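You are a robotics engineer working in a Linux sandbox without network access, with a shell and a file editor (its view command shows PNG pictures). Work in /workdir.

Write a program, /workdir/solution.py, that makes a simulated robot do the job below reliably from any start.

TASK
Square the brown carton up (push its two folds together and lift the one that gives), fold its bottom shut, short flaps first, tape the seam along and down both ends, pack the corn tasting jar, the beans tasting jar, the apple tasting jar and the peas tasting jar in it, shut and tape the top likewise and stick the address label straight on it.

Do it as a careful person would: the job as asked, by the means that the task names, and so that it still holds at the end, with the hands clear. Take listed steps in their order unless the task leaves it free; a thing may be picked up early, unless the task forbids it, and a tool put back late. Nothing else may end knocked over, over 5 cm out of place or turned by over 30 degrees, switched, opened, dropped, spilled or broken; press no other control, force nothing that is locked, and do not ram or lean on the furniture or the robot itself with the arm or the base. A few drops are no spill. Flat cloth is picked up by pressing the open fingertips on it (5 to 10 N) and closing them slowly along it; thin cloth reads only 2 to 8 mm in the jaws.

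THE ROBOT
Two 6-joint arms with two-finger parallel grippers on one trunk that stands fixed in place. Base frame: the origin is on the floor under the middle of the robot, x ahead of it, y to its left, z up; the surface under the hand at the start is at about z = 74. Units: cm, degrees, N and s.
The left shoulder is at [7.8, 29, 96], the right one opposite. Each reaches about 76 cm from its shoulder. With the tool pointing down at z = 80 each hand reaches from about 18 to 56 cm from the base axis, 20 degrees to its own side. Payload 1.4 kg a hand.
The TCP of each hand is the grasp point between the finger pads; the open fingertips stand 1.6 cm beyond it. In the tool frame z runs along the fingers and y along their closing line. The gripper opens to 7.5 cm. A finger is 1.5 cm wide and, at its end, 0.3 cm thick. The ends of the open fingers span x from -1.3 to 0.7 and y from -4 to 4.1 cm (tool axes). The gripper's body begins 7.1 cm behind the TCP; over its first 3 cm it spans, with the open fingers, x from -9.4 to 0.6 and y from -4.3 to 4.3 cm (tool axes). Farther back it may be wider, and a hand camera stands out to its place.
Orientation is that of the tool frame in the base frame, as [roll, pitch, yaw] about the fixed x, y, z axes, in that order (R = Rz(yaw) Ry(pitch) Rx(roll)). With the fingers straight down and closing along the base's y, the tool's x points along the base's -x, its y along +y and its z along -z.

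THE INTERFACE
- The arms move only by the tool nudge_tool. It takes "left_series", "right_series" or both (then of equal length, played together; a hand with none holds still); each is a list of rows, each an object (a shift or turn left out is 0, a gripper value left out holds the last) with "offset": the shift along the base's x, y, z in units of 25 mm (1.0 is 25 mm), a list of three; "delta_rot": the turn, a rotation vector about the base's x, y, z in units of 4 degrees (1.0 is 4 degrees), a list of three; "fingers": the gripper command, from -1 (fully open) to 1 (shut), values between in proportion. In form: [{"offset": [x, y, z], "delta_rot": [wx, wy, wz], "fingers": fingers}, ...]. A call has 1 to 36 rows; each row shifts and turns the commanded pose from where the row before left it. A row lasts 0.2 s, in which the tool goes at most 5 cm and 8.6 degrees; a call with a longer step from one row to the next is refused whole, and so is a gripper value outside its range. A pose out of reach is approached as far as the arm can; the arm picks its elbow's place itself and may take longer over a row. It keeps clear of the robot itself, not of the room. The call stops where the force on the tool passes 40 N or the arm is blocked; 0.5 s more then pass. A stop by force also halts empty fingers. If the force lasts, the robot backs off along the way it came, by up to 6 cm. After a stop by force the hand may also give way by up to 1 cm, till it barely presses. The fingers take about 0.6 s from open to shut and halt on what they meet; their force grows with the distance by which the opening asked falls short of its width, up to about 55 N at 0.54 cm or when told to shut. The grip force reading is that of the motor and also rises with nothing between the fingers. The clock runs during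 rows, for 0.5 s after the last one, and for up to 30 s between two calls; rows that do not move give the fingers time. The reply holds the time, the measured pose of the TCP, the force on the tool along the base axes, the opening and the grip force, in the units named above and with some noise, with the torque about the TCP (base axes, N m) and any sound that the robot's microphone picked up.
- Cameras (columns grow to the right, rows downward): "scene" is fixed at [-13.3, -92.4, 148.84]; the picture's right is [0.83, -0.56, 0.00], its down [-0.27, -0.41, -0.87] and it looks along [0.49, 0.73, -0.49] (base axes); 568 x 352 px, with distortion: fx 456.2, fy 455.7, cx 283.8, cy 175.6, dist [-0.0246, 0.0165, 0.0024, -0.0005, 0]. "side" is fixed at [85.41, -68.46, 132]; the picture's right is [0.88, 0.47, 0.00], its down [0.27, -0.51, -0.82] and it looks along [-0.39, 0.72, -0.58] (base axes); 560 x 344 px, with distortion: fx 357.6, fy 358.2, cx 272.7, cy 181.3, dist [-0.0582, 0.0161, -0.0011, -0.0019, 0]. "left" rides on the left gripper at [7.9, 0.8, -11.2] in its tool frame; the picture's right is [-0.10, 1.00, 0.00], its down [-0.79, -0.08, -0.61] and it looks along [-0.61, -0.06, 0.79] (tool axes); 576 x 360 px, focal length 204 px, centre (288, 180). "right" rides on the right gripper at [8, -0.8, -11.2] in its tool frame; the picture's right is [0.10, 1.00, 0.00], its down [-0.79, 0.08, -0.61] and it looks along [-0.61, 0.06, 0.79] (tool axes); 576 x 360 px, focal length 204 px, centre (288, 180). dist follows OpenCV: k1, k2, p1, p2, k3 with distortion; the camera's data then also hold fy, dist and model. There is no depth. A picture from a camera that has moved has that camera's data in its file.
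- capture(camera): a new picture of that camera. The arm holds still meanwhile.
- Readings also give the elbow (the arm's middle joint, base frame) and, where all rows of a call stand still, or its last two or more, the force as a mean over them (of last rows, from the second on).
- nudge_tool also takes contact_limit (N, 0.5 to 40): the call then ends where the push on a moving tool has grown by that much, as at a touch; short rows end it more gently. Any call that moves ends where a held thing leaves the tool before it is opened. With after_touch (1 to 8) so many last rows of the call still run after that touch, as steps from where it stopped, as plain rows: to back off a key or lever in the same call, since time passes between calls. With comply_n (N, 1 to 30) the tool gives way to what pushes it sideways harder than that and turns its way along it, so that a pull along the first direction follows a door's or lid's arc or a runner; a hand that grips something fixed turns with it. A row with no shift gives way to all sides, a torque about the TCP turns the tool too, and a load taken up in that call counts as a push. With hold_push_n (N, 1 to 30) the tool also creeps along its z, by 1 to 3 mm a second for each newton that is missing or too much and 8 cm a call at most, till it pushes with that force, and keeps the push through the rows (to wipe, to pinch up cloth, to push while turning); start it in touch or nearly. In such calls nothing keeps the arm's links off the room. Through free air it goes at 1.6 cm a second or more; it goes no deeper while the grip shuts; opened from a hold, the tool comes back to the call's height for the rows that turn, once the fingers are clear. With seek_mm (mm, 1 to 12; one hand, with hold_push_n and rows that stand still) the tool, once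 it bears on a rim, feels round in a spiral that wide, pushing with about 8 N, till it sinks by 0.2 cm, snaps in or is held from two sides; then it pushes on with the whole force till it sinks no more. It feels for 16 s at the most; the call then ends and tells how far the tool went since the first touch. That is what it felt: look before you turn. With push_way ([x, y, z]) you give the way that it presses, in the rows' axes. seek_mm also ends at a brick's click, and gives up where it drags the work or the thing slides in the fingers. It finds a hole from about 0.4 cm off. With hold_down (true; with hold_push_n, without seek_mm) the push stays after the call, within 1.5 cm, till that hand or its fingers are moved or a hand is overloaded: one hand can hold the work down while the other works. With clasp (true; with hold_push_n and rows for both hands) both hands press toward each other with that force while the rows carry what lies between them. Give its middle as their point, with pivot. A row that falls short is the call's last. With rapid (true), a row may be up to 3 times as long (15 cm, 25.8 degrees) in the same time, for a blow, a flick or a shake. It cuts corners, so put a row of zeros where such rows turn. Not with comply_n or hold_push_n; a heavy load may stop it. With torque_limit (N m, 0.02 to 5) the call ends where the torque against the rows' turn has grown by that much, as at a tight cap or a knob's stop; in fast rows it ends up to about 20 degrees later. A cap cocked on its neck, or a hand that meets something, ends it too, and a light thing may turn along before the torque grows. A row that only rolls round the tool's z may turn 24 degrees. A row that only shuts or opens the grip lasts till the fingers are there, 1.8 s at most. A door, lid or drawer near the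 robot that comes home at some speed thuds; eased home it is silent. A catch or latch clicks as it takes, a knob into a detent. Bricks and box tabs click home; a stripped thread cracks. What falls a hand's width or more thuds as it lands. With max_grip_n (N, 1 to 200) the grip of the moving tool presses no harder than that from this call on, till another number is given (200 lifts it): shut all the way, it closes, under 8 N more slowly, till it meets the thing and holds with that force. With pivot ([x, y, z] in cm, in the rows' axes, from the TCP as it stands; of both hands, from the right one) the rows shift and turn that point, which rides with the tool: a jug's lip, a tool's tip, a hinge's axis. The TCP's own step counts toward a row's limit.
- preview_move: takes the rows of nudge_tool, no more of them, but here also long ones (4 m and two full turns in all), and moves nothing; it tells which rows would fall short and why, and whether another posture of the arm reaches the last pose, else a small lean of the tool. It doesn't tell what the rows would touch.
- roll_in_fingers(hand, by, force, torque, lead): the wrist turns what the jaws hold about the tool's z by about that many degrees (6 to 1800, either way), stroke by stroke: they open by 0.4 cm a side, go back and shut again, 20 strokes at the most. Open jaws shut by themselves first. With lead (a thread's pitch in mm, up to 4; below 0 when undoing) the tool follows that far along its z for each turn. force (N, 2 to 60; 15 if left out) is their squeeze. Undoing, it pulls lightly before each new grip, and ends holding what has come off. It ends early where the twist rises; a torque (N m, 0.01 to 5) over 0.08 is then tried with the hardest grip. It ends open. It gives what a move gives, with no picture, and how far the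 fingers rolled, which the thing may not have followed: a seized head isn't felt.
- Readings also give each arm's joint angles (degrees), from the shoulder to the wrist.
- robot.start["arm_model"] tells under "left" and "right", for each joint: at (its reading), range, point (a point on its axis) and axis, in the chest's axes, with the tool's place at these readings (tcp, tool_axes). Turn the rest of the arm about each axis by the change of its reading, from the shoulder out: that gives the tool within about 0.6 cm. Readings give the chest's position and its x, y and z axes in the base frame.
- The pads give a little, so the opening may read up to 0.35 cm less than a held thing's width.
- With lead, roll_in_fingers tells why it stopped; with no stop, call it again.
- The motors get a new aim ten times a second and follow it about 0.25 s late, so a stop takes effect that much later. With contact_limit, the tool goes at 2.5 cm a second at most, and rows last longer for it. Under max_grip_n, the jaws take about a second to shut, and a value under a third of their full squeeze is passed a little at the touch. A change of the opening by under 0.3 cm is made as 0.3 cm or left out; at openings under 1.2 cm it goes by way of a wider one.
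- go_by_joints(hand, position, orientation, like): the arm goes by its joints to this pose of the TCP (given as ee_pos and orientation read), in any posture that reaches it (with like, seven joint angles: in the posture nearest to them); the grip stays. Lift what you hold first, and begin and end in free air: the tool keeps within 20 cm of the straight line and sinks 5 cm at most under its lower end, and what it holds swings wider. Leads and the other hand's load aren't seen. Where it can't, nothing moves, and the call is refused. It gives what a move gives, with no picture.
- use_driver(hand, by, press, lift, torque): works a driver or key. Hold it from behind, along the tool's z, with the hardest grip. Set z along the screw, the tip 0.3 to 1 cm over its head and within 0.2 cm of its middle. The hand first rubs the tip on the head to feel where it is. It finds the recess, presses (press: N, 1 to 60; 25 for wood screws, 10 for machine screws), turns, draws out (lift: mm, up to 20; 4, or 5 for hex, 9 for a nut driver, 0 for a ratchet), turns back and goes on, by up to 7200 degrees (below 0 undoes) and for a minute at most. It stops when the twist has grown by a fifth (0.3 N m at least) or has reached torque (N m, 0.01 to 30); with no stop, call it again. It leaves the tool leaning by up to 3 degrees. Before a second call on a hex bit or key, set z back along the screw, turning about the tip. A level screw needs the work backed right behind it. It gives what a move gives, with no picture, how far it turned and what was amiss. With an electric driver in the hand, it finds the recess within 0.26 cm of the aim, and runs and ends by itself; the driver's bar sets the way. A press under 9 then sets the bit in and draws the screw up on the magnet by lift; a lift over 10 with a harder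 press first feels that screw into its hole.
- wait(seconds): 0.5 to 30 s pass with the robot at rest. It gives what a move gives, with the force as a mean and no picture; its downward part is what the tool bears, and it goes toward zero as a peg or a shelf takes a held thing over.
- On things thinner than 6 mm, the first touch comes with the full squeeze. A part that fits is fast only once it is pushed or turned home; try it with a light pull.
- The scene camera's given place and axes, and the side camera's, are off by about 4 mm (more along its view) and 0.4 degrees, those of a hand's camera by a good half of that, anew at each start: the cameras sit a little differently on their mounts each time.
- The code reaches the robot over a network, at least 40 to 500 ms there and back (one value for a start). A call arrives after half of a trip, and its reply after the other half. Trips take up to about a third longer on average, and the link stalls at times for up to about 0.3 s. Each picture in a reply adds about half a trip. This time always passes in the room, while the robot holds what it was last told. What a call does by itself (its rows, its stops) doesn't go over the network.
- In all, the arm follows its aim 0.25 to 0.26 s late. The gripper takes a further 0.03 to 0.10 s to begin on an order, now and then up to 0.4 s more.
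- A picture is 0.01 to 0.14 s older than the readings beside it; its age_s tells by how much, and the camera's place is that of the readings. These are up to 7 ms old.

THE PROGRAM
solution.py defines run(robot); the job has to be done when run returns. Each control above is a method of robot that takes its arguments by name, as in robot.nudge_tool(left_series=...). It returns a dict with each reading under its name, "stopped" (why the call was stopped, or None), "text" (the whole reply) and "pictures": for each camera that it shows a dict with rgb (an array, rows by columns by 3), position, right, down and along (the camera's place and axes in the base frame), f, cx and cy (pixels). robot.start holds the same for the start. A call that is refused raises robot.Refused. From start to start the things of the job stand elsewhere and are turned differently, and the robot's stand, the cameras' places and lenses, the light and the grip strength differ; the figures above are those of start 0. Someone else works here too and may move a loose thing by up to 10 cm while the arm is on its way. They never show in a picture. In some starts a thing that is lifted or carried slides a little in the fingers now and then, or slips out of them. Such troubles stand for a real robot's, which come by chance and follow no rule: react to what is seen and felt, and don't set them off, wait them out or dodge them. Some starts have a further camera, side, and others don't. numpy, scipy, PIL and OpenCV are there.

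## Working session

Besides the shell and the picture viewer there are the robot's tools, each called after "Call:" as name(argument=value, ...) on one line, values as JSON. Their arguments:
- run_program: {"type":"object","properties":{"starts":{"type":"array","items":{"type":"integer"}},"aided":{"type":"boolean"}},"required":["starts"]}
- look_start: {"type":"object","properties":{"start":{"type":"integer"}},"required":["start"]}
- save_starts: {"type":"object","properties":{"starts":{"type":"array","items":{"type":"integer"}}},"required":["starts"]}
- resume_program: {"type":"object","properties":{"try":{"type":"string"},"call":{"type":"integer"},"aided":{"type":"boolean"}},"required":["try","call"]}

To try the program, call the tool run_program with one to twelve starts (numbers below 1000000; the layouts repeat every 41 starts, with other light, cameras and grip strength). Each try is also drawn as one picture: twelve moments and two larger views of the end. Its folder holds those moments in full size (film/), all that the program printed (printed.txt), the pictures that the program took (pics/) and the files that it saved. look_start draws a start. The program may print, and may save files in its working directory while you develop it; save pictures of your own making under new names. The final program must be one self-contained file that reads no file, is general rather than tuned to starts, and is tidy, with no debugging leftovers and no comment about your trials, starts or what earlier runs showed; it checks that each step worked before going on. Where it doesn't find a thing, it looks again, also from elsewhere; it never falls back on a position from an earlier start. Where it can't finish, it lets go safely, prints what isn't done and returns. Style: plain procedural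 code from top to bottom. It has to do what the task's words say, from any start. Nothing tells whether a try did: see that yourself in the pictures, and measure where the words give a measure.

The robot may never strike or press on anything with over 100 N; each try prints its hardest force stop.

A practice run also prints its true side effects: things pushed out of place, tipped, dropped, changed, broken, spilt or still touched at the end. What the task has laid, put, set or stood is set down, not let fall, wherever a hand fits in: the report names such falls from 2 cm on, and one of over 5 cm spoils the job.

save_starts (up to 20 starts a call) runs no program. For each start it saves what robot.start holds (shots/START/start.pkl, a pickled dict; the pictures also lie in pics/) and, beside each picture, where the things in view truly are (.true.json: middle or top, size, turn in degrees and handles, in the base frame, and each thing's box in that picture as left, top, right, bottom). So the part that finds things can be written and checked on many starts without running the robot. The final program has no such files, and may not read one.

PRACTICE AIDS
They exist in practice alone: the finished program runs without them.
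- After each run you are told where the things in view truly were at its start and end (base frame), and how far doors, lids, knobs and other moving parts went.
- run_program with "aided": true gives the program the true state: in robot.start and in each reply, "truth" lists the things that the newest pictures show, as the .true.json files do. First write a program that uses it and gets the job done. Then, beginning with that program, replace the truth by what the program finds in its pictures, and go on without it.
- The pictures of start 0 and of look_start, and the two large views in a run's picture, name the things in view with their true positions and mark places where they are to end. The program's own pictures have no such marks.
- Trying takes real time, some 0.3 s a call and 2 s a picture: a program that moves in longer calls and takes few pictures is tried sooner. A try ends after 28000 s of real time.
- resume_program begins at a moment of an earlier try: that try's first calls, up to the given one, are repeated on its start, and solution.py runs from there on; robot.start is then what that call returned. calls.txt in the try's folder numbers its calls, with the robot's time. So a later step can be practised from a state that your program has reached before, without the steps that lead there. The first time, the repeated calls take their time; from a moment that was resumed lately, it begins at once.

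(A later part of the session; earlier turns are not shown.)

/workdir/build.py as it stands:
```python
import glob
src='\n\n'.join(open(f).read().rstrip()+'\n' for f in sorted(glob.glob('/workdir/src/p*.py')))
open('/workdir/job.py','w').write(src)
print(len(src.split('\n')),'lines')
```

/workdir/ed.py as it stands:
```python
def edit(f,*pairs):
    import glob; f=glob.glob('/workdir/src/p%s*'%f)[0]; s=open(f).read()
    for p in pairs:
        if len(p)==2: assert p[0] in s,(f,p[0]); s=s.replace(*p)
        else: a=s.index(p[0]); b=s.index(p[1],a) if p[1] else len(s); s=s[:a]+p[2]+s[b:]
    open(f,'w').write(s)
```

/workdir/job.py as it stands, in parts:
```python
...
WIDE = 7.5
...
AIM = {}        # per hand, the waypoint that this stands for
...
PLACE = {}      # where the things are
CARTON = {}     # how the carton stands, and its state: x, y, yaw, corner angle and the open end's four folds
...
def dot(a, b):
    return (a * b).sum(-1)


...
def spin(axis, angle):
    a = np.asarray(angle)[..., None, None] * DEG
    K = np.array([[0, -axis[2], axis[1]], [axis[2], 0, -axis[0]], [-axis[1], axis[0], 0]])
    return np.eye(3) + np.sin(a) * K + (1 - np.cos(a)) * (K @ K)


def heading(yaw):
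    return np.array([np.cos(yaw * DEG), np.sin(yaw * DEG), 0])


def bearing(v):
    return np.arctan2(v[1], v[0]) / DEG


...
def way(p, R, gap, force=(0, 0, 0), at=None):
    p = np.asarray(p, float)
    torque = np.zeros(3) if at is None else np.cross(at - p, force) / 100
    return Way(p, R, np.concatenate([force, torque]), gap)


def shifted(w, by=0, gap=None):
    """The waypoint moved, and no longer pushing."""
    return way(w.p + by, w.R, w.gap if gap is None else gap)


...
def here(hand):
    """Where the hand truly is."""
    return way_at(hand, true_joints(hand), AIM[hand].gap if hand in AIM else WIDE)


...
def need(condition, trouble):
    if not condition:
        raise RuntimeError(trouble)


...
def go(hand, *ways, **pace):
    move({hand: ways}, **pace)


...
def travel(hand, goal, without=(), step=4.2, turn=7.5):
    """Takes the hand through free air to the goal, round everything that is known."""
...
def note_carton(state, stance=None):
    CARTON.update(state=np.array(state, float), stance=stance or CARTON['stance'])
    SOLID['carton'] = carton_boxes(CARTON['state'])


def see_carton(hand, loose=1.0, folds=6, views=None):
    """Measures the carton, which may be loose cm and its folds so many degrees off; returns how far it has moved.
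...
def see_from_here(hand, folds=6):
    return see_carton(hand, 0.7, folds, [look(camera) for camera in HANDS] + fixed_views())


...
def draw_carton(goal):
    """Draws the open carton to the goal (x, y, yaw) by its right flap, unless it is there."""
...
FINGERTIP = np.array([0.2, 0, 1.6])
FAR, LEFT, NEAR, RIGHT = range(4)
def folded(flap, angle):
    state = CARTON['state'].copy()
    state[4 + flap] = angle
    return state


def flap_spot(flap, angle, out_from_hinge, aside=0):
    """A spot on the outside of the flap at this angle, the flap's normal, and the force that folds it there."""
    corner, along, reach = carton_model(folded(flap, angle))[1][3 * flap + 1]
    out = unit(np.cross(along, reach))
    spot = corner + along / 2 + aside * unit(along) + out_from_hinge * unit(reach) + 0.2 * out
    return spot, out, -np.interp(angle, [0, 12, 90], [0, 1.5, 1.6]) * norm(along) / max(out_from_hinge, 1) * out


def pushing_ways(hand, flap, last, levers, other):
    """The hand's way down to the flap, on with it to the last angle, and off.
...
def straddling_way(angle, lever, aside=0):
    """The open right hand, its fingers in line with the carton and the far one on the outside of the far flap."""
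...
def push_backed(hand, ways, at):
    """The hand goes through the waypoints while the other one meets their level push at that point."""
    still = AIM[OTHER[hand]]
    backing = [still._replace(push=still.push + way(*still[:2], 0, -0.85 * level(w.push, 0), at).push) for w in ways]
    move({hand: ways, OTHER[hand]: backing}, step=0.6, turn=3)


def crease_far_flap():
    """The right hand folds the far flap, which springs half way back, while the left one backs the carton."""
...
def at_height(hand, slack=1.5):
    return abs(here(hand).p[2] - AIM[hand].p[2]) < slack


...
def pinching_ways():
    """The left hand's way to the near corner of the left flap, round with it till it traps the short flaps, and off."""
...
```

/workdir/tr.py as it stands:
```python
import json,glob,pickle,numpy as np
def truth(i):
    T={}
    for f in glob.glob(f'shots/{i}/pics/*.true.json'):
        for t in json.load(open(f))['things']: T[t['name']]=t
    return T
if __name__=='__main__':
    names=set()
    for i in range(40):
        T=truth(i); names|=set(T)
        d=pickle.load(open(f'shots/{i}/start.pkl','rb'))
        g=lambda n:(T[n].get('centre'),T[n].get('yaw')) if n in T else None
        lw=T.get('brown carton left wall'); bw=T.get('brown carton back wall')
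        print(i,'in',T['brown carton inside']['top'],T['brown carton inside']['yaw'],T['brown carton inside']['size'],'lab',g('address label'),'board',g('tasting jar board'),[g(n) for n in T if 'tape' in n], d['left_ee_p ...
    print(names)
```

```bash
cd /workdir && cat runs/119_start62/log.txt; cat tt.sh; ./tt.sh 119_start62 150 206 | cut -c1-190
```

```text
see 0.44 n153 t284 est 46.7 -22.9 y-26 s87 46 -4 -3 3 | true d0.2 0.3 0.1 r0 0 1 s87 49 -5 2 0
see 0.43 n162 t299 est 47.7 -25.0 y-17 s83 44 -6 51 -3 | true d0.1 0.2 0.1 r0 0 0 s83 49 -8 53 -4
== short n165 t310
see 0.47 n170 t312 est 47.7 -25.0 y-17 s86 85 -10 92 2 | true d0.2 0.3 0.1 r0 0 0 s86 83 -9 66 -2
see 0.36 n184 t334 est 47.6 -25.5 y-15 s86 84 31 90 -14 | true d0.1 0.1 0.9 r7 -2 1 s87 93 30 79 -2
see 0.43 n197 t371 est 44.8 -19.7 y19 s87 87 19 74 91 | true d0.3 0.3 0.1 r0 0 0 s87 87 20 74 2
see 0.41 n202 t383 est 44.8 -19.6 y19 s87 89 20 74 95 | true d0.3 0.2 0.1 r0 0 0 s87 87 20 74 2
  STOP 204 stopped in row 27 (left hand): the force on the tool passed its limit at 44 N (t
  NOTE 204 stops so far: 1, the hardest at 44 N
  STOP 205 stopped in row 3 (left hand): the force on the tool passed its limit at 59 N (th
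  NOTE 205 stops so far: 2, the hardest at 59 N
FAILED folded n205 RuntimeError('a move was cut short') fold_long_flaps:1498 push_shut:1481 push_backed:1412
== failed n205 t393
end n209 t393 est 44.8 -19.6 y19 s87 89 20 74 95 | true d1.2 -2.3 -0.2 r1 1 -3 s87 88 25 77 1
#!/bin/bash
# tt.sh run from to
awk -v a=$2 -v b=$3 '$1>=a && $1<=b' runs/$1/trace.txt | sed -E 's/ ([lr]) tip/ \1/g; s/ +/ /g; s/\[ /[/g; s/-?0\. /0 /g; s/-?0\.\]/0]/g' | cut -c1-170
154 travel r[53.4 -26.1 96.2] d[0 -0.1 -0.1] F[-6 0 -1] T[0 0 0] w7.5
155 fold_short_flaps r[52.2 -25.7 89.1] d[0 -0.3 -0.2] F[2 0 0] T[0 0 0] w7.5
156 travel l[36.1 -17.6 97. ] d[0.1 0 0 ] F[0 0 -1] T[0 0 0] w4.5
157 push_backed l[42.1 -20.8 93.3] d[1.3 -0.6 2.9] F[-1 2 12] T[0.1 -0.3 0 ] w4.5 r[53.2 -26.1 89.1] d[1. -0.6 -0.2] F[4 -2 -1] T[0 0 0] w7.5
158 fold_short_flaps r[53. -26.1 96.4] d[-0.1 -0.1 0.1] F[-4 0 -1] T[0 0 0] w7.5
163 fold_short_flaps r[48. -27.9 90.4] d[1.1 -0.5 1.1] F[-4 -1 21] T[-0.2 -0.3 -0.2] w7.4
164 fold_short_flaps l[37.5 -18.3 92.3] d[0.2 0.2 0.1] F[2 -1 -1] T[0 0 0] w4.5
166 travel l[39.2 -14.5 94.8] d[0.2 0.1 0.3] F[1 0 0] T[0 0 0] w3.1
171 travel l[39. -14.1 94.6] d[0.2 0 0.1] F[1 -2 -2] T[0.1 0 0.1] w3.1
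172 fold_long_flaps l[44.6 -15.9 94.8] d[0 0.1 0.3] F[-2 1 1] T[0 0 0] w3.1
173 set_jaws l[44.7 -15.8 94.7] d[0.1 0.1 0.2] F[-2 1 0] T[0 -0.1 -0.2] w0.3
174 fold_long_flaps l[43.3 -20.1 96. ] d[0 -0.2 2.8] F[-4 8 10] T[-0.9 2. -0.9] w0.8
175 fold_long_flaps r[45.9 -29.8 98.1] d[-0.1 -0.1 0 ] F[0 1 0] T[0 0 0] w7.5
176 travel r[44.6 -33.2 97.5] d[-0.1 -0.1 0.1] F[0 0 2] T[0 0 -0.1] w4.5
181 travel r[39.2 -26.2 100.6] d[-0.3 0 0 ] F[2 0 1] T[0 0 0] w7.5
185 travel r[44.3 -35.4 97.1] d[-0.1 -0.2 0 ] F[0 1 -1] T[0 0 0] w4.5
186 push_backed r[46.4 -29.2 89.7] d[0 -1.3 -0.5] F[-2 -8 16] T[0.2 -0.3 -0.2] w4.5 l[43.9 -18.1 93.7] d[0.5 1.7 0.6] F[-2 5 2] T[-0.2 -0.8 -0.1] w0.3
187 set_jaws l[43.8 -18.5 93.2] d[0.4 1.3 0.2] F[-2 4 1] T[-0.1 -0.1 0.1] w3.0
188 fold_long_flaps l[37.8 -17.7 93.5] d[0.2 0.4 0.4] F[1 -1 0] T[0 0 0] w3.0
189 travel l[50.1 -19.3 97.2] d[0.3 0.1 0.4] F[2 -2 1] T[0.1 0 0 ] w0.0
194 travel l[35.8 -17.6 95.4] d[0.2 0 0.3] F[1 -2 0] T[0 0 0] w7.5
198 travel l[42.9 -13. 97.4] d[0.1 0.1 0.3] F[1 -1 0] T[0 0 0] w4.5
203 travel l[43.1 -13. 97.2] d[0.2 0.1 0.1] F[-3 2 -2] T[0 0 0] w4.5
205 push_backed l[44.6 -18.1 95.3] d[0 0 0] F[-3 10 9] T[-0.3 0.2 -0.2] w4.5 r[47.3 -32.6 88.6] d[0 0 0] F[0 -6 4] T[0.6 0.3 0.3] w4.5
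205 push_backed l[44.6 -18.1 95.3] d[0 0 0] F[-3 10 9] T[-0.3 0.2 -0.2] w4.5 r[47.3 -32.6 88.6] d[0 0 0] F[0 -6 4] T[0.6 0.3 0.3] w4.5
```

View /workdir/runs/119_start62/film.png

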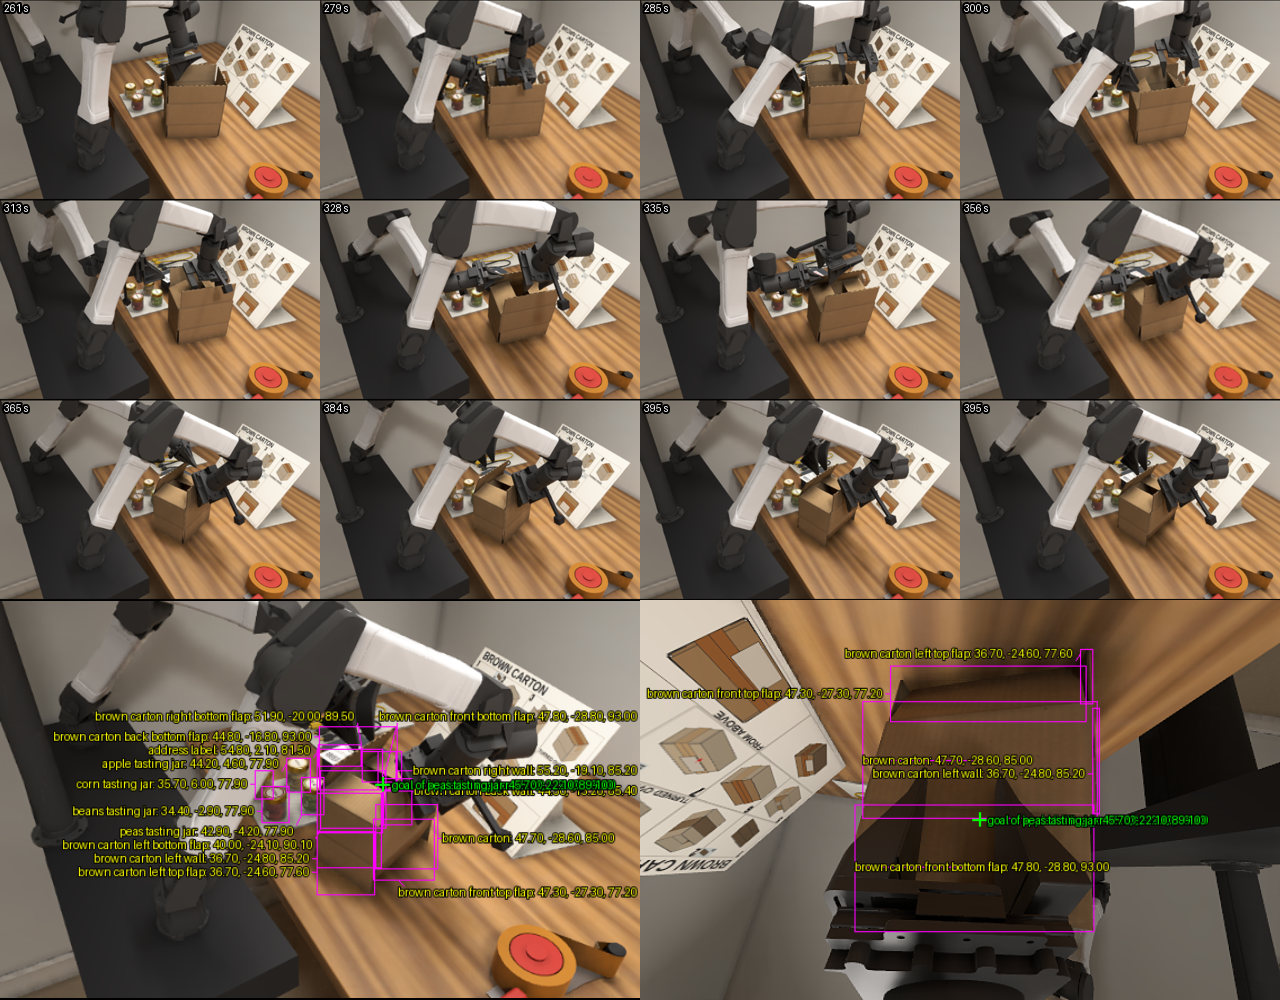

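```bash
cd /workdir && ls runs/119_start62/pics | head -40; cat mont.py crop.py
```

```text
181_left.json
181_left.png
182_right.json
182_right.png
183_scene.json
183_scene.png
184_side.json
184_side.png
190_left.json
190_left.png
191_right.json
191_right.png
193_scene.json
193_scene.png
194_side.json
194_side.png
199_left.json
199_left.png
200_right.json
200_right.png
201_scene.json
201_scene.png
202_side.json
202_side.png
209_left.json
209_left.png
210_right.json
210_right.png
211_scene.json
211_scene.png
212_side.json
212_side.png
214_right.json
214_right.png
215_scene.json
215_scene.png
216_side.json
216_side.png
223_left.json
223_left.png
import sys,cv2,numpy as np,os
# mont.py out cols scale files...
out=sys.argv[1]; cols=int(sys.argv[2]); s=float(sys.argv[3])
ims=[]
for f in sys.argv[4:]:
    im=cv2.imread(f)
    if im is None: continue
    im=cv2.resize(im,None,fx=s,fy=s,interpolation=cv2.INTER_AREA if s<1 else cv2.INTER_CUBIC)
    cv2.putText(im,'/'.join(f.split('/')[-3:])[-34:],(3,12),cv2.FONT_HERSHEY_SIMPLEX,0.42,(0,255,0),1)
    ims.append(im)
H=max(i.shape[0] for i in ims); W=max(i.shape[1] for i in ims)
rows=(len(ims)+cols-1)//cols
M=np.zeros((rows*H,cols*W,3),np.uint8)
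for k,i in enumerate(ims):
    M[(k//cols)*H:(k//cols)*H+i.shape[0],(k%cols)*W:(k%cols)*W+i.shape[1]]=i
cv2.imwrite(out,M)
# crop.py out cols scale cx cy cz halfpx files... : crops round a base-frame point
import sys,cv2,numpy as np,json
out=sys.argv[1]; cols=int(sys.argv[2]); s=float(sys.argv[3]); P=np.array(list(map(float,sys.argv[4:7]))); hw=int(sys.argv[7]); ims=[]
for f in sys.argv[8:]:
    im=cv2.imread(f); j=json.load(open(f[:-4]+'.json')); d=P-j['position']
    u=int(j['cx']+j['f']*(d@j['right'])/(d@j['along'])); v=int(j['cy']+j['f']*(d@j['down'])/(d@j['along']))
    im=cv2.copyMakeBorder(im,400,400,400,400,cv2.BORDER_CONSTANT)[400+v-int(hw*.8):400+v+int(hw*.8),400+u-hw:400+u+hw]
    im=cv2.resize(im,None,fx=s,fy=s,interpolation=cv2.INTER_CUBIC); cv2.putText(im,f.split('/')[-1][:-4],(3,12),0,0.45,(0,255,0),1); ims.append(im)
while len(ims)%cols: ims.append(ims[0]*0)
cv2.imwrite(out,np.vstack([np.hstack(ims[i:i+cols]) for i in range(0,len(ims),cols)]))
```

```bash
cd /workdir && P=runs/119_start62/pics; python3 crop.py tmp/c1.png 1 2.6 44 -22 92 90 $P/193_scene.png; python3 crop.py tmp/c2.png 1 2.6 44 -22 92 90 $P/194_side.png; python3 mont.py tmp/m.png 2 1 $P/190_left.png $P/191_right.png tmp/c1.png tmp/c2.png
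```

```text
(no output)
```

View /workdir/tmp/m.png

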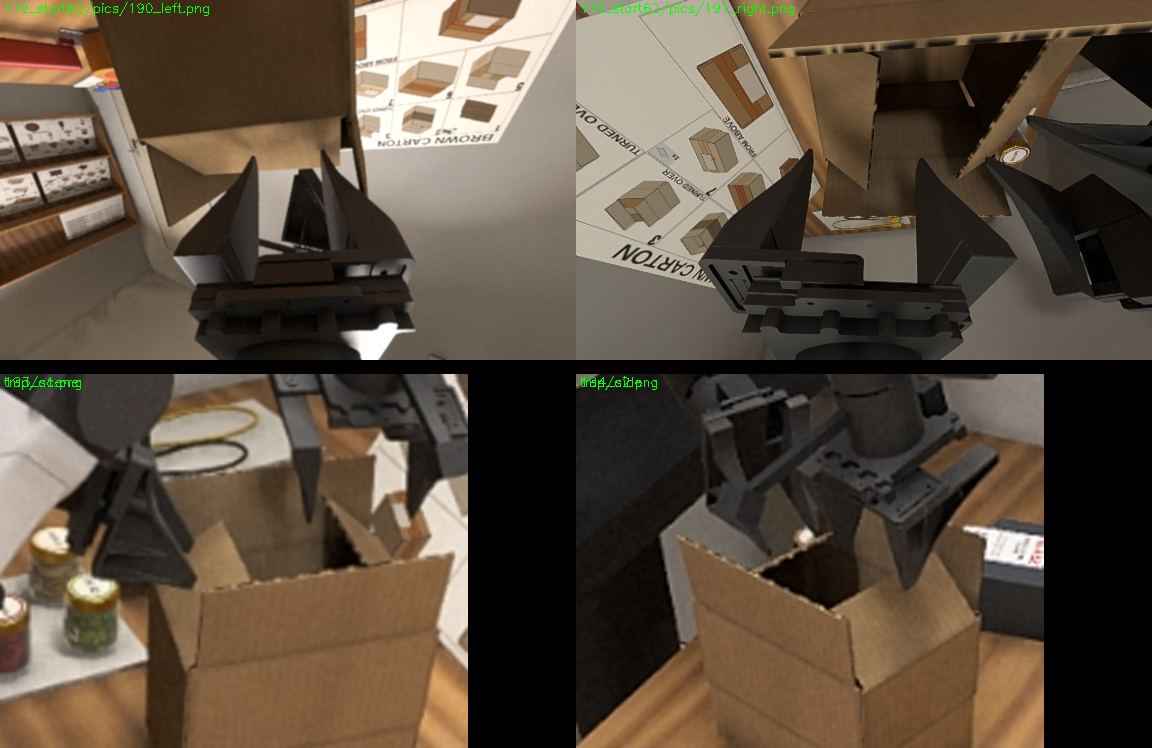

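```bash
cd /workdir && cat runs/115_start62/log.txt | head -30; cat mock.py | head -80
```

```text
choose left ((0, 66, 0), np.float64(1.667261243295989))
r[5.3 0.4 9.7] F[6 1 2] l[-9.6 0.1 5.6] F[-2 0 0] | d0.5 0.5 0.1 r0 0 3 s87 12 -5 4 0
r[3.6 0.5 8.9] F[4 1 5] l[-9.6 0.1 5.5] F[-4 1 0] | d0.4 0.6 0.1 r0 0 4 s86 32 -5 4 0
r[1.8 0.4 7.2] F[4 1 4] l[-9.7 0.  5.5] F[-1 -1 0] | d0.4 0.6 0.1 r0 0 4 s86 60 -5 3 0
r[1.1 0.5 5.1] F[2 0 3] l[-9.7 0.1 5.4] F[-1 -1 0] | d0.4 0.6 0.1 r0 0 4 s87 85 -5 2 0
r[1.1 0.5 3.9] F[1 -1 3] l[-9.7 0.1 5.4] F[0 -1 1] | d0.4 0.6 0.1 r0 0 4 s87 97 -5 2 0
see 0.45 n177 t291 est 46.7 -22.9 y-26 s87 49 -3 -3 2 | true d0.2 0.3 0.1 r0 0 0 s87 51 -5 2 0
choose left ((0, 66, -9), np.float64(1.0643960476633498))
l[-10.  0.2 10.5] F[-3 3 0] r[6.2 -0.  3.8] F[2 2 0] | d0.1 0.2 0.1 r0 0 2 s87 51 -5 2 0
l[-7.9 0. 10.2] F[-5 1 1] r[6.2 0.1 3.8] F[3 0 -2] | d0.3 -1.1 0.1 r0 0 11 s80 51 -8 16 0
l[-6.1 0.1 9.2] F[-6 0 3] r[6.9 0.2 3.9] F[4 0 -2] | d1.0 -0.9 0.1 r0 0 10 s79 51 -9 29 -2
l[-4.7 -0.  8.5] F[-2 0 7] r[7. 0.2 3.9] F[2 -1 -4] | d1.1 -0.9 0.1 r0 0 10 s80 51 -9 46 -7
l[-5.2 -0.1 7.7] F[0 -1 12] r[7.1 0. 3.9] F[7 1 -1] | d1.1 -1.0 0.1 r0 0 9 s81 51 -8 53 -8
== short n196 t318
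from dev import *
class Mock:
    def __init__(s,start=0):
        d=pickle.load(open('/workdir/shots/%d/start.pkl'%start,'rb')); s.start=d; s.t=0; s.n=0; s.stop=0.3; s.w={h:7.5 for h in HANDS}
        s.P={h:(np.array(d[h+'_ee_pos']),Rotation.from_euler('xyz',d[h+'_orientation'],degrees=True)) for h in HANDS}
    def reply(s):
        r={'stopped':None,'text':'','clock':s.t}
        for h in HANDS: r.update({h+'_ee_pos':s.P[h][0],h+'_orientation':s.P[h][1].as_euler('xyz',degrees=True),h+'_grip_width':s.w[h],h+'_force':[0,0,0],h+'_wrist_torque':[0,0,0],h+'_grip_force':0})
        return r
    def nudge_tool(s,**kw):
        s.n+=1
        for h in HANDS:
            for row in kw.get(h+'_series',[]):
                assert norm(np.array(row['offset']))<=2 and norm(np.array(row['delta_rot']))<=2.15 and len(kw[h+'_series'])<=36
                s.P[h]=(s.P[h][0]+2.5*np.array(row['offset']),Rotation.from_rotvec(4*np.array(row['delta_rot']),degrees=True)*s.P[h][1]); s.w[h]=max((1-row['fingers'])*3.75,s.stop)
        for h in HANDS:
            if h+'_series' in kw and AIM[h].push.any():
                q=joints_for(h,*SENT[h])[0]-SERVO_GIVE*joint_torques(h,commanded(h,AIM[h])[1],AIM[h].push); p,R=frames(h,q)[:2]; s.P[h]=(p,Rotation.from_matrix(R))
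            elif h+'_series' in kw: s.P[h]=(SENT[h][0],Rotation.from_matrix(SENT[h][1]))
        s.t+=0.7+0.2*max(len(kw.get(h+'_series',[])) for h in HANDS); return s.reply()
    def wait(s,seconds): s.t+=seconds; return s.reply()
    def capture(s,camera): return {'pictures':s.start['pictures']}
from tr import truth
def scene(s):
    "the things of a layout, from the saved truth"
    for d in (AIM,HELD,PLACE,SOLID,CARTON): d.clear()
    connect(Mock(s)); P=true_places({k.replace('brown carton ',''):t for k,t in truth(s).items()}); R=pickle.load(open('/workdir/tmp/rooms.pkl','rb'))[s]
    P.setdefault('gun',R['gun'])
    for j in JARS: P.setdefault(j,P['board'])
    for n,p in P.items(): note(n,p)
    c=PLACE['corner']=R['corner']; A=spin(Z,c[2]); SOLID['table']=[box([60,0,64],[60,120,10])]; SOLID['wall']=[box(level(c,100)+9*A[:,1],[100,10,60],A)]
    B=A@spin(Y,31); SOLID['placard']=[box(np.maximum(level(c,74)+A@[45,-67,0],[63,-99,0])+B@[3,0,15],[3,23,16],B)]
    for h in HANDS: 
        w=way_at(h,PARK[h],7.5); LINK['robot'].P[h]=(w.p,Rotation.from_matrix(w.R)); LINK['now']=LINK['robot'].reply(); take_as_aim(h)
def blind():
    job.look=lambda c:None; job.look_again=lambda *a:0; job.locate=lambda v,k,p,*a,**kw:(p,1)
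    def see(hand,loose=1,folds=6,views=None):
        if not views: glance(hand,carton_frame()[0])
        return 0
    job.norm_=job.norm
    job.see_carton=see; c0=job.choose
    def ch(*a,**k):
        r=c0(*a,**k); CH[sys._getframe(1).f_code.co_name+':%d'%sys._getframe(1).f_lineno+a[0][0]]=r; return r
    job.choose=ch
CH={}
def load(run,name,s=0):
    S,L,n,t=pickle.load(open('/workdir/runs/%s/state_%s.pkl'%(run,name),'rb')); scene(s); blind()
    for k in STATE: getattr(job,k).clear(); getattr(job,k).update(S[k])
    LINK.update(L)
    for h in HANDS: LINK['robot'].P[h]=(SENT[h][0],Rotation.from_matrix(SENT[h][1]))
    LINK['now']=LINK['robot'].reply()
def why(hand,ways,other=None,boxes=None):
    w=stack(ways); _,q,sp=commanded(hand,w); A=arm_balls(hand,q,w.gap); out=['spare',sp.round().astype(int),'own %.1f'%A[2].min(),'box %.1f'%(distance(A[0],boxes or others())-A[1]).min(),'q',q[sp.argmin()].round().astype(int)]
    if other:
        o=stack(other); B=arm_balls(OTHER[hand],commanded(OTHER[hand],o)[1],o.gap); b=between(A,B); k=b.argmin(); f=lambda r:r+1.5*(r>3.5)
        D=norm(A[0][k][:,None]-B[0][min(k,len(other)-1)])-f(A[1])[:,None]-f(B[1]); out+=['apart %.1f'%b.min(),k,*np.unravel_index(D.argmin(),D.shape)]
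    print(hand,*out)
def verbose():
    c0=job.choose; L=[]
    def ch(*a,**k):
        r=c0(*a,**k); L.append('%s%s%.1f'%(a[0][0],str(r[0]).replace(' ',''),r[1])); return r
    r0=job.clasping_rooms
    def cr(*a):
        r=r0(*a); L.append('cl%d:%.1f'%(r.argmax(),r.max())); return r
    s0=job.send
    def send(tracks,*a,**k):
        f=[x.name+':%d'%x.lineno for x in traceback.extract_stack() if x.name not in('send','go','move','both','roll')][-1]
        for h,t in tracks.items():
            w=stack(t); _,q,sp=commanded(h,w); A=arm_balls(h,q,w.gap); o=stack(tracks.get(OTHER[h],[AIM[OTHER[h]]])); b=between(A,arm_balls(OTHER[h],commanded(OTHER[h],o)[1],o.gap)).min()
            if (sp.min()<2 or A[2].min()<0.3 or b<0.5) and not f.startswith('travel'): L.append('!%s %s sp%.0f own%.1f ap%.1f'%(f,h[0],sp.min(),A[2].min(),b))
        return s0(tracks,*a,**k)
    ro=job.roll; job.roll=lambda *a,**k:ro(*a,**k)-[0.5*(a[-1][1]>0.1),0]
    job.choose,job.clasping_rooms,job.send=ch,cr,send; job.see_in_hand=lambda *a:1; job.heard=lambda s:2 if s=='rip' else HEAR(); return L
HEAR=lambda c=[0]:(c.__setitem__(0,c[0]+1),c[0]%4==0)[1]
def attempt(f):
    try: f(); return ''
    except RuntimeError as x: return str(x)+str([f.name+':%d'%f.lineno for f in traceback.extract_tb(x.__traceback__)[2:-1]])
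def blame(hand,ways,skip=('table','flat carton','carton')):
    w=stack(ways); _,q,sp=commanded(hand,w); c,r,own=arm_balls(hand,q,w.gap); D={n:distance(c,B)-r for n,B in SOLID.items() if n not in skip}; n=min(D,key=lambda n:D[n].min())
    return '%s sp%d@%d own%.1f %s %.1f@%s'%(hand[0],sp.min(),sp.argmin(),own.min(),n,D[n].min(),tuple(int(x) for x in np.unravel_index(D[n].argmin(),D[n].shape)))
```

```bash
cd /workdir && cat > tmp/e.py <<'E'
from ed import edit
edit(6,("def at_height(","def pinching_ways():",'''def fold_under(hand, flap):
    """The angle at which the flap would touch the hand's fingertips."""
    (hinge, out, _), now = flap_spot(flap, 0, 0), here(hand)
    tip = now.p + now.R @ FINGERTIP - hinge
    return bearing([tip[2] - 0.2, -dot(tip, out) - 0.2])


def holding_both():
    """The right hand's way down on both short flaps."""
    ways = [shifted(straddling_way(angle, 5.7, -3.3)) for angle in (30, 50, 65, 80, 94)]
    return [shifted(ways[0], Z)] + ways + [way(*ways[-1][:2], WIDE, -6.5 * Z)]


def push_near_flap():
    """The left hand folds the near flap while the right one backs the carton; returns the left hand's way off."""
    see_from_here('right', [10, 3, 10, 3])
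    ahead, backing = heading(CARTON['state'][2]), straddling_way(0, -0.3)
    near = pushing_ways('left', NEAR, 84, (6, 3), [backing, holding_both()[-1]])
    travel('right', shifted(backing, 1.3 * ahead + 7 * Z))
    go('right', shifted(backing, 1.3 * ahead), backing, step=1)
    travel('left', near[0])
    push_backed('left', near[1:-1], backing.p)
    note_carton(folded(NEAR, fold_under('left', NEAR)))
    go('right', shifted(backing, ahead), shifted(backing, ahead + 7 * Z), step=1)
    see_from_here(None, [10, 3, 10, 3])
    return shifted(near[-2], Z), near[-1]


def fold_short_flaps():
    """In the end the right hand holds both flaps down."""
    for _ in range(4):
        draw_carton(PLACE['work'])
        if CARTON['state'][4 + FAR] < 35:
            crease_far_flap()
        off = push_near_flap()
        down = fold_under('left', NEAR) > 62
        if down:
            go('right', *holding_both(), step=0.6, turn=3)
        go('left', *off, step=0.8)
        if down and here('right').p[2] - AIM['right'].p[2] < 0.9:
            note_carton(np.r_[CARTON['state'][:4], 92, CARTON['state'][5], 92, CARTON['state'][7]])
            return
        go('right', holding_both()[0], step=1)
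        note_carton(folded(NEAR, 30))
        see_carton('right', 1.5, [15, 3, 15, 3])
    need(False, 'the short flaps do not go down')


'''),
("        for (spot, out, force), R in zip(spots, spin(heading(inward + 90), np.linspace(swing, 0, 9)) @ last_pose):\n            R, gap = (spin(out, skew) @ R, 4.5) if roll is None else (R, 0)\n",
 "        for (spot, out, force), R, gap in zip(spots, spin(heading(inward + 90), np.linspace(swing, 0, 9)) @ last_pose, gaps):\n            R, gap = (spin(out, skew) @ R, gap) if roll is None else (R, 0)\n"),
("    inward, ahead = CARTON","    gaps = np.interp(angles, [20, 50], [4.5, 1.5 if flap == NEAR else 4.5])\n    inward, ahead = CARTON"))
edit('b',("    draw_carton(PLACE['work'])\n",""))
E
./py tmp/e.py && python3 build.py; grep -h "fold_short_flaps r" runs/11[0-4]*/trace.txt runs/098*/trace.txt runs/089*/trace.txt | sed -E 's/ +/ /g' | awk '{print}' | cut -c1-120 | head -30
```

```text
2098 lines
448 fold_short_flaps r tip[ 47.5 -13.2 89. ] d[-0.1 0. 0.3] F[1 0 2] T[0. 0. 0.] w7.5
450 fold_short_flaps r tip[ 47.3 -13.2 88.7] d[-0.3 -0. 0.2] F[-2 0 -1] T[ 0. -0. 0.] w7.5
456 fold_short_flaps r tip[ 46.4 -12.8 82.6] d[-0.1 -0.1 0. ] F[3 0 0] T[0. 0. 0.] w7.5
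459 fold_short_flaps r tip[ 42.2 -14.2 89. ] d[-0.3 0.1 0.1] F[2 1 0] T[-0. 0.1 -0. ] w7.5
460 fold_short_flaps r tip[ 39.6 -12.9 82.7] d[-0.2 0. -0. ] F[1 0 4] T[-0. -0. 0.] w7.5
95 fold_short_flaps r tip[ 50.9 -12.9 95. ] d[ 0. -0.1 -0.1] F[-2 -2 -1] T[-0. -0. 0.] w7.5
97 fold_short_flaps r tip[ 50.7 -12.8 95.1] d[-0.2 0. 0.1] F[2 2 1] T[-0. 0. -0.] w7.5
103 fold_short_flaps r tip[ 50.5 -12.2 89.2] d[ 0. -0.1 -0.1] F[2 0 0] T[-0. 0. 0.] w7.5
106 fold_short_flaps r tip[ 46.5 -13.3 95.6] d[ 0.3 0.1 -0. ] F[-2 -2 0] T[-0. 0. 0.] w7.5
107 fold_short_flaps r tip[ 44.1 -11.9 89.1] d[ 0.4 -0.2 -0.2] F[-1 -2 3] T[-0. -0.1 -0. ] w7.5
146 fold_short_flaps r tip[ 52.6 -26.3 95.3] d[-0.1 -0.1 0. ] F[1 0 0] T[ 0. 0. -0.] w7.5
148 fold_short_flaps r tip[ 52.7 -26.4 95.1] d[ 0. -0.1 -0.1] F[-3 -1 -1] T[ 0. -0. -0.] w7.5
154 fold_short_flaps r tip[ 52.2 -25.6 89.3] d[-0. -0.2 0. ] F[4 1 0] T[-0. 0. -0.] w7.5
157 fold_short_flaps r tip[ 48.1 -26.9 95.6] d[ 0. -0. 0.] F[4 0 1] T[ 0. 0. -0.] w7.5
158 fold_short_flaps r tip[ 47.8 -26.3 91.8] d[0. 0. 0.] F[ 0 -1 1] T[-0. 0.1 0. ] w6.9
149 fold_short_flaps r tip[ 50.5 -22.3 95.2] d[-0. -0. -0.1] F[-2 0 -1] T[-0. -0. -0.] w7.5
151 fold_short_flaps r tip[ 50.6 -22.5 95.1] d[-0. -0. -0.] F[-3 0 -1] T[ 0. 0. -0.] w7.5
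157 fold_short_flaps r tip[ 50.2 -22. 89.2] d[ 0. -0. -0.1] F[3 0 0] T[-0. -0. -0.] w7.5
160 fold_short_flaps r tip[ 46. -23.3 95.5] d[-0. -0. -0.1] F[2 0 1] T[-0. 0. -0.] w7.5
161 fold_short_flaps r tip[ 43.7 -21.9 89.2] d[ 0.3 -0.2 -0.2] F[ 1 -1 6] T[-0. -0. -0.] w7.5
95 fold_short_flaps r tip[ 42.8 -10.6 95.3] d[-0.2 -0.1 -0. ] F[2 2 2] T[0. 0. 0.] w7.5
97 fold_short_flaps r tip[ 42.8 -10.5 95.3] d[-0.1 0. 0.2] F[-2 -1 -2] T[-0. -0. -0.] w7.5
103 fold_short_flaps r tip[42.1 -9.9 89.2] d[-0.1 -0.1 -0.1] F[2 0 0] T[0. 0. 0.] w7.5
106 fold_short_flaps r tip[ 38. -11.5 95.5] d[-0.1 -0. -0.1] F[2 1 1] T[-0. 0. 0.] w7.5
107 fold_short_flaps r tip[ 35.5 -10.3 89.2] d[ 0. -0.2 -0.2] F[0 0 3] T[-0. -0. -0.] w7.5
93 fold_short_flaps r tip[ 42.1 -10. 89.3] d[-0. 0. -0.] F[2 0 1] T[0. 0. 0.] w7.5
96 fold_short_flaps r tip[ 40.9 -13.7 95.2] d[-0.1 0. -0. ] F[0 1 0] T[-0. -0. 0.] w7.5
101 fold_short_flaps r tip[ 35.6 -10.9 89.6] d[1.4 0.2 0.3] F[ 3 -2 3] T[ 0.3 0.2 -0.1] w7.5
```

Call:
resume_program(try="114_start62", call=141, aided=true)

```text
start 62: the program ran to its end; ended at 678 s after 267 calls; force stops 0; side effects: gift back bottom is still touched; gift gun is still touched; picture: runs/120_start62/film.png
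truly, at the start (base frame, cm): corn tasting jar middle [35.7, 5.9, 77.9], turned -99.0 degrees; brown carton inside top [44.8, -22.8, 81.1], turned -123.0 degrees; beans tasting jar middle [34.4, -3.0, 77.9], turned -99.0 degrees; apple tasting jar middle [44.2, 4.6, 77.9], turned -99.0 degrees; peas tasting jar middle [42.9, -4.3, 77.9], turned -99.0 degrees; address label middle [54.8, 2.1, 81.5], turned -86.0 degrees; brown carton front bottom flap middle [41.4, -20.6, 74.2], turned to 0.0 degrees (shut 90.0, open 0.0); brown carton back bottom flap middle [34.1, -31.9, 75.0], turned to 0.0 degrees (shut 90.0, open 0.0); brown carton left bottom flap middle [43.3, -18.5, 74.8], turned to 0.0 degrees (shut 90.0, open 0.0); tasting jar board middle [39.3, 0.8, 74.4], turned -99.0 degrees; brown carton right bottom flap middle [32.9, -34.5, 74.4], turned to -0.0 degrees (shut 90.0, open 0.0); brown carton back wall middle [40.8, -36.3, 75.0], turned to 178.0 degrees (shut 90.0, open 0.0); brown carton left wall middle [49.7, -22.7, 74.8], turned to 2.0 degrees (shut 90.0, open 0.0); brown carton right wall middle [39.3, -38.6, 74.4], turned to 2.0 degrees (shut 90.0, open 0.0); brown carton left top flap middle [56.0, -26.8, 74.8], turned to 0.0 degrees (shut 90.0, open 0.0); brown carton front top flap middle [54.9, -29.3, 74.2], turned to 0.0 degrees (shut 90.0, open 0.0)
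truly, at the end (base frame, cm): brown carton middle [45.8, -26.0, 85.4], turned -6.0 degrees; corn tasting jar middle [35.7, 6.0, 77.9], turned -99.0 degrees; brown carton inside top [46.5, -19.1, 89.3], turned -6.0 degrees; beans tasting jar middle [34.4, -2.9, 77.9], turned -99.0 degrees; apple tasting jar middle [44.2, 4.7, 77.9], turned -99.0 degrees; peas tasting jar middle [42.9, -4.2, 77.9], turned -99.0 degrees; address label middle [54.8, 2.1, 81.5], turned -86.0 degrees; brown carton back bottom flap middle [47.5, -15.7, 89.9], turned to 90.3 degrees (shut 90.0, open 0.0); brown carton left bottom flap middle [40.6, -18.7, 89.6], turned to 90.0 degrees (shut 90.0, open 0.0); red tape gun middle [60.9, -20.7, 99.2], turned -2.0 degrees; brown carton right bottom flap middle [53.1, -19.7, 89.6], turned to 90.0 degrees (shut 90.0, open 0.0); brown carton back wall middle [47.9, -12.3, 85.4], turned to 92.9 degrees (shut 90.0, open 0.0); brown carton front bottom flap middle [45.9, -25.0, 93.2], turned to 18.4 degrees (shut 90.0, open 0.0); brown carton left wall middle [37.2, -18.2, 85.4], turned to 87.1 degrees (shut 90.0, open 0.0); brown carton right wall middle [56.5, -20.1, 85.4], turned to 87.1 degrees (shut 90.0, open 0.0); brown carton left top flap middle [37.2, -18.1, 77.8], turned to -0.4 degrees (shut 90.0, open 0.0)
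truly, parts that move: brown carton front bottom flap turns from 90 (shut) to 0 (open) degrees: 0 at the start, -8.7 to 37.8 on the way, 18.4 at the end; brown carton back bottom flap turns from 90 (shut) to 0 (open) degrees: 0 at the start, -13.9 to 90.4 on the way, 90.3 at the end; brown carton left bottom flap turns from 90 (shut) to 0 (open) degrees: 0 at the start, 0 to 100.2 on the way, 90 at the end; brown carton right bottom flap turns from 90 (shut) to 0 (open) degrees: -0 at the start, -0 to 100.6 on the way, 90 at the end; brown carton back wall turns from 90 (shut) to 0 (open) degrees: 178 at the start, 88.6 to 178 on the way, 92.9 at the end; brown carton left wall turns from 90 (shut) to 0 (open) degrees: 2 at the start, 2 to 91.4 on the way, 87.1 at the end; brown carton right wall turns from 90 (shut) to 0 (open) degrees: 2 at the start, 2 to 91.4 on the way, 87.1 at the end; brown carton left top flap turns from 90 (shut) to 0 (open) degrees: 0 at the start, -0.5 to 0 on the way, -0.4 at the end
FAILED taped n404 RuntimeError('the tape does not stick to an end of the carton') tape_seam:1824 run_tape:1774 tape_far_end:1740 tape_wall:1734
```

```bash
cd /workdir && cat runs/120_start62/log.txt | cut -c1-150 | head -40; ./tt.sh 120_start62 150 330 | grep -v -e travel -e settle | cut -c1-170 | head -50
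```

```text
see 0.44 n153 t283 est 46.7 -22.9 y-26 s87 45 -4 -3 2 | true d0.2 0.3 0.1 r0 0 0 s87 49 -5 2 0
see 0.40 n162 t299 est 48.4 -25.2 y-17 s79 49 -8 171 -2 | true d0.1 0.1 0.1 r0 0 1 s79 48 -8 9 -1
see 0.51 n168 t307 est 48.7 -25.6 y-18 s79 49 -10 8 -1 | true d0.2 0.3 0.1 r0 0 0 s79 48 -8 9 -1
see 0.49 n173 t310 est 48.7 -25.7 y-18 s79 48 -13 7 1 | true d0.2 0.4 0.1 r0 0 0 s79 48 -8 9 -1
see 0.47 n183 t326 est 46.4 -23.4 y-29 s78 49 -13 4 2 | true d0.2 0.2 0.0 r0 0 0 s79 48 -8 9 0
see 0.46 n187 t326 est 46.4 -23.4 y-29 s78 48 -13 8 2 | true d0.2 0.2 0.1 r0 0 0 s79 48 -8 9 0
see 0.43 n196 t344 est 46.9 -25.7 y-19 s80 44 -10 44 -4 | true d0.1 0.2 0.0 r0 0 1 s79 48 -9 45 -8
see 0.51 n202 t352 est 47.8 -26.3 y-19 s83 48 -10 24 -1 | true d0.2 0.2 0.1 r0 0 0 s82 48 -8 24 -2
see 0.48 n207 t355 est 47.8 -26.3 y-19 s82 47 -8 22 1 | true d0.2 0.3 0.1 r0 0 0 s82 48 -8 24 -2
see 0.48 n217 t371 est 46.5 -23.4 y-29 s81 47 -12 25 3 | true d0.2 0.3 0.0 r0 0 0 s82 48 -8 24 0
see 0.49 n221 t371 est 46.5 -23.4 y-29 s81 48 -10 25 3 | true d0.2 0.3 0.1 r0 0 0 s82 48 -8 24 0
see 0.45 n230 t388 est 46.6 -23.0 y-31 s91 44 -9 97 2 | true d0.1 0.3 0.1 r0 0 1 s91 48 -8 97 -1
== short n233 t399
see 0.45 n238 t401 est 46.6 -22.9 y-31 s91 100 -10 95 1 | true d0.1 0.2 0.1 r0 0 0 s91 100 -8 100 -1
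see 0.46 n248 t417 est 46.5 -23.2 y-30 s89 99 44 86 3 | true d0.3 0.4 0.1 r0 0 0 s90 86 46 86 -1
see 0.42 n257 t435 est 45.7 -16.9 y2 s88 104 23 81 97 | true d0.3 0.2 0.1 r0 0 0 s89 84 24 81 5
see 0.43 n262 t442 est 45.7 -16.9 y1 s88 105 25 81 100 | true d0.3 0.2 0.1 r0 0 1 s89 84 24 81 5
see 0.36 n275 t476 est 44.6 -18.4 y-7 s89 87 50 87 69 | true d0.3 0.0 0.1 r0 0 1 s89 87 50 86 5
== folded n276 t486
see 0.42 n286 t497 est 42.9 -22.2 y3 s89 86 50 85 67 | true d0.3 0.2 0.1 r0 0 1 s89 87 50 86 3
see 0.41 n296 t512 est 42.1 -23.9 y10 s89 87 50 84 67 | true d0.3 0.1 0.1 r0 0 1 s89 87 49 86 3
see 0.43 n308 t523 est 41.1 -25.1 y9 s89 88 50 85 69 | true d0.4 0.1 0.1 r0 0 0 s89 87 49 86 3
see 0.40 n320 t533 est 40.8 -27.8 y9 s89 87 49 84 59 | true d0.4 0.2 0.0 r0 0 1 s89 87 49 86 16
see 0.40 n329 t549 est 47.6 -18.0 y-14 s90 83 51 83 60 | true d0.3 0.1 0.4 r3 -1 0 s90 86 49 87 17
see 0.39 n339 t559 est 48.9 -16.9 y-7 s90 84 51 86 56 | true d0.3 0.1 0.0 r0 0 0 s90 86 49 87 16
see 0.38 n345 t563 est 49.0 -17.1 y-7 s90 86 48 87 54 | true d0.3 0.3 0.0 r0 0 0 s90 86 49 87 16
see 0.41 n358 t583 est 40.9 -21.5 y-39 s91 87 50 90 44 | true d0.2 0.2 0.0 r0 0 0 s90 86 50 87 18
see 0.44 n364 t597 est 41.1 -21.3 y-40 s91 86 52 88 36 | true d0.1 0.1 0.0 r0 0 1 s90 86 50 87 18
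see 0.45 n373 t612 est 48.6 -19.0 y-6 s89 86 49 89 35 | true d0.4 0.2 0.1 r0 0 1 s90 86 49 87 18
inhand gun 0.41 [ 0.2 -0.  -0.7] [-0.  1. -0.]
see 0.48 n386 t628 est 48.8 -18.8 y-6 s90 87 50 85 19 | true d0.2 -0.1 0.1 r0 0 1 s90 86 49 87 18
inhand gun 0.45 [ 0.3  0.  -0.2] [ 0. -0.  0.]
see 0.35 n394 t642 est 48.6 -19.9 y-4 s90 90 93 91 93 | true d0.3 0.4 0.0 r0 0 0 s90 90 90 91 18
FAILED taped n404 RuntimeError('the tape does not stick to an end of the carton') tape_seam:1824 run_tape:1774 tape_far_end:1740 tape_wall:1734
== failed n404 t677
end n408 t677 est 48.6 -19.9 y-4 s90 90 93 91 93 | true d-1.7 0.7 0.0 r0 0 -1 s87 90 90 90 18
155 push_near_flap r[52.2 -25.6 89.1] d[0 -0.3 -0.2] F[2 1 0] T[0 0 0] w7.5
157 push_backed l[39.6 -18.5 86.8] d[-1. 1.5 -3.3] F[-2 2 0] T[0 0 0] w1.6 r[53.5 -26. 89.4] d[1.2 -0.6 0.2] F[2 -2 0] T[-0.1 0 0 ] w7.5
158 push_near_flap r[53. -26.2 96.3] d[-0.1 -0.3 0 ] F[-3 0 -1] T[0 0 0] w7.5
163 fold_short_flaps l[37.3 -18.3 92.4] d[0 0 0.2] F[1 -2 -1] T[0 0 0] w1.6
164 fold_short_flaps r[49.9 -28.7 95.5] d[-0.2 -0.2 -0.2] F[0 0 0] T[0 0 0] w7.5
175 draw_carton r[46.6 -32.6 91.3] d[-0.2 -0.2 -0.1] F[1 0 0] T[0 0 0] w4.0
176 set_jaws r[46.6 -32.4 91.2] d[-0.1 -0.1 -0.1] F[0 0 -1] T[0 0 0] w0.3
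177 draw_carton r[43.1 -29.2 91.2] d[0 -0.2 -0.1] F[3 -1 2] T[0.1 0.2 0 ] w0.3
178 set_jaws r[43.1 -29.2 91.2] d[0 -0.2 -0.1] F[0 -1 0] T[0 0 0] w3.0
179 draw_carton r[43.1 -29.2 98.2] d[-0.1 -0.2 -0.1] F[-2 -1 -1] T[0 0 0] w3.0
189 push_near_flap r[51.6 -26.4 89.1] d[-0.1 -0.1 -0.2] F[3 0 1] T[0 0 0] w7.5
191 push_backed l[41.5 -21.3 93.3] d[1.2 -0.7 2.9] F[-2 0 11] T[0 -0.2 0 ] w1.5 r[52.9 -27. 89.2] d[1.1 -0.7 0 ] F[2 -2 -2] T[0 0 0] w7.5
192 push_near_flap r[52.4 -27. 96.2] d[-0.1 -0.2 -0.1] F[-3 0 -1] T[0 0 0] w7.5
197 fold_short_flaps l[37.3 -18.7 92.5] d[0.3 -0.1 0.2] F[1 -1 0] T[0 0 0] w1.5
198 fold_short_flaps r[48.3 -29.2 95.5] d[-0.2 -0.2 -0.1] F[2 -1 1] T[0 0 0] w7.5
209 draw_carton r[45.7 -33.1 91.4] d[-0.1 -0.1 0.1] F[2 -1 0] T[0 0 0] w4.0
210 set_jaws r[45.7 -33. 91.3] d[-0.1 -0.1 0 ] F[1 -1 2] T[0 0.1 0.1] w0.3
211 draw_carton r[43.2 -29.3 91.4] d[0 -0.3 0 ] F[1 0 1] T[0 0 0] w0.3
212 set_jaws r[43.2 -29.2 91.3] d[0 -0.2 0 ] F[0 -1 -1] T[0 0 0] w3.0
213 draw_carton r[43. -29.2 98.3] d[-0.1 -0.2 0 ] F[-1 -1 0] T[0 0 0] w3.0
223 push_near_flap r[51.6 -26.5 89.2] d[-0.2 -0.2 -0.1] F[4 0 0] T[0 0 0] w7.5
225 push_backed l[40.7 -20.4 90.2] d[0.2 0 0 ] F[1 -2 5] T[-0.1 0 0 ] w1.5 r[51.6 -26.5 89.3] d[-0.1 -0.2 0 ] F[2 1 1] T[0 0 0] w7.5
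226 push_near_flap r[52.5 -27. 96.4] d[-0.1 -0.2 0.1] F[-4 0 -2] T[0 0 0] w7.5
231 fold_short_flaps r[45.4 -26.3 89.1] d[0.4 -0.4 -0.3] F[2 -1 2] T[0 -0.1 0 ] w7.5
232 fold_short_flaps l[37.3 -18.4 92.4] d[0.1 0.2 0.2] F[1 -1 0] T[0 0 0] w1.5
240 fold_long_flaps l[45.1 -12.9 94.9] d[0 0.1 0.4] F[-1 1 2] T[0 0 0] w3.0
241 set_jaws l[45.2 -12.8 94.8] d[0 0.2 0.3] F[1 1 0] T[0 -0.2 -0.1] w0.3
242 fold_long_flaps l[43. -16.8 93.4] d[0 -0.1 0.4] F[0 0 2] T[-0.1 0.4 0 ] w0.3
243 fold_long_flaps r[43.5 -28.1 97.8] d[-0.2 0 -0.2] F[0 0 -2] T[0 0 0] w7.5
250 push_backed r[44.4 -26.2 89.4] d[-0.8 -0.8 -0.8] F[-4 -9 16] T[0.4 0.3 0.2] w4.5 l[44.1 -14.2 93.1] d[1. 2.3 0.1] F[3 9 1] T[-0.2 -0.5 -0.4] w0.3
251 set_jaws l[43.5 -15.4 93.1] d[0.5 1.1 0.1] F[0 4 1] T[0 0 0] w3.0
252 fold_long_flaps l[37.9 -13.3 93. ] d[0.1 0.2 0 ] F[0 -1 -1] T[0 0 0] w3.0
264 push_backed l[45.8 -14.8 90.6] d[0.1 -0.4 0.3] F[1 0 14] T[-0.2 0 0 ] w4.5 r[43.2 -26.3 87.9] d[-1.9 -0.9 -2.2] F[0 -1 0] T[0 0 0] w4.5
266 fold_long_flaps l[45.7 -10.5 96.5] d[0.1 0.1 0.1] F[3 -2 0] T[0 0 0] w4.5 r[42.2 -30.5 96.8] d[0 -0.1 -0.1] F[-1 0 -2] T[0 -0.1 0 ] w4.5
322 carry l[41.5 -16.2 85. ] d[0.1 0.1 0.3] F[0 3 0] T[0 0 0] w7.5 r[46.1 -38.6 86.1] d[1. -0.3 1.3] F[2 -2 5] T[0.3 0.2 0 ] w7.4
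323 carry l[41.2 -16.3 85.1] d[-0.2 0.1 0.4] F[1 -1 0] T[0 0 0] w7.5 r[46. -38.5 86. ] d[0.9 -0.2 1.2] F[1 -4 7] T[0.3 0.3 0.1] w7.4
324 carry l[51.9 -8.8 85. ] d[-0.1 -0.1 0.3] F[1 0 0] T[0 0 0] w7.5 r[50.1 -30.4 85.9] d[0.6 0.3 1.1] F[-3 -3 6] T[0.4 0 0.2] w7.5
325 carry l[52.3 -6.5 89.8] d[0.1 0.2 0 ] F[0 0 -2] T[0 0 0] w7.5 r[48.9 -33. 89.4] d[-0.3 -0.2 -0.3] F[1 0 -2] T[0 0 0] w7.5
```

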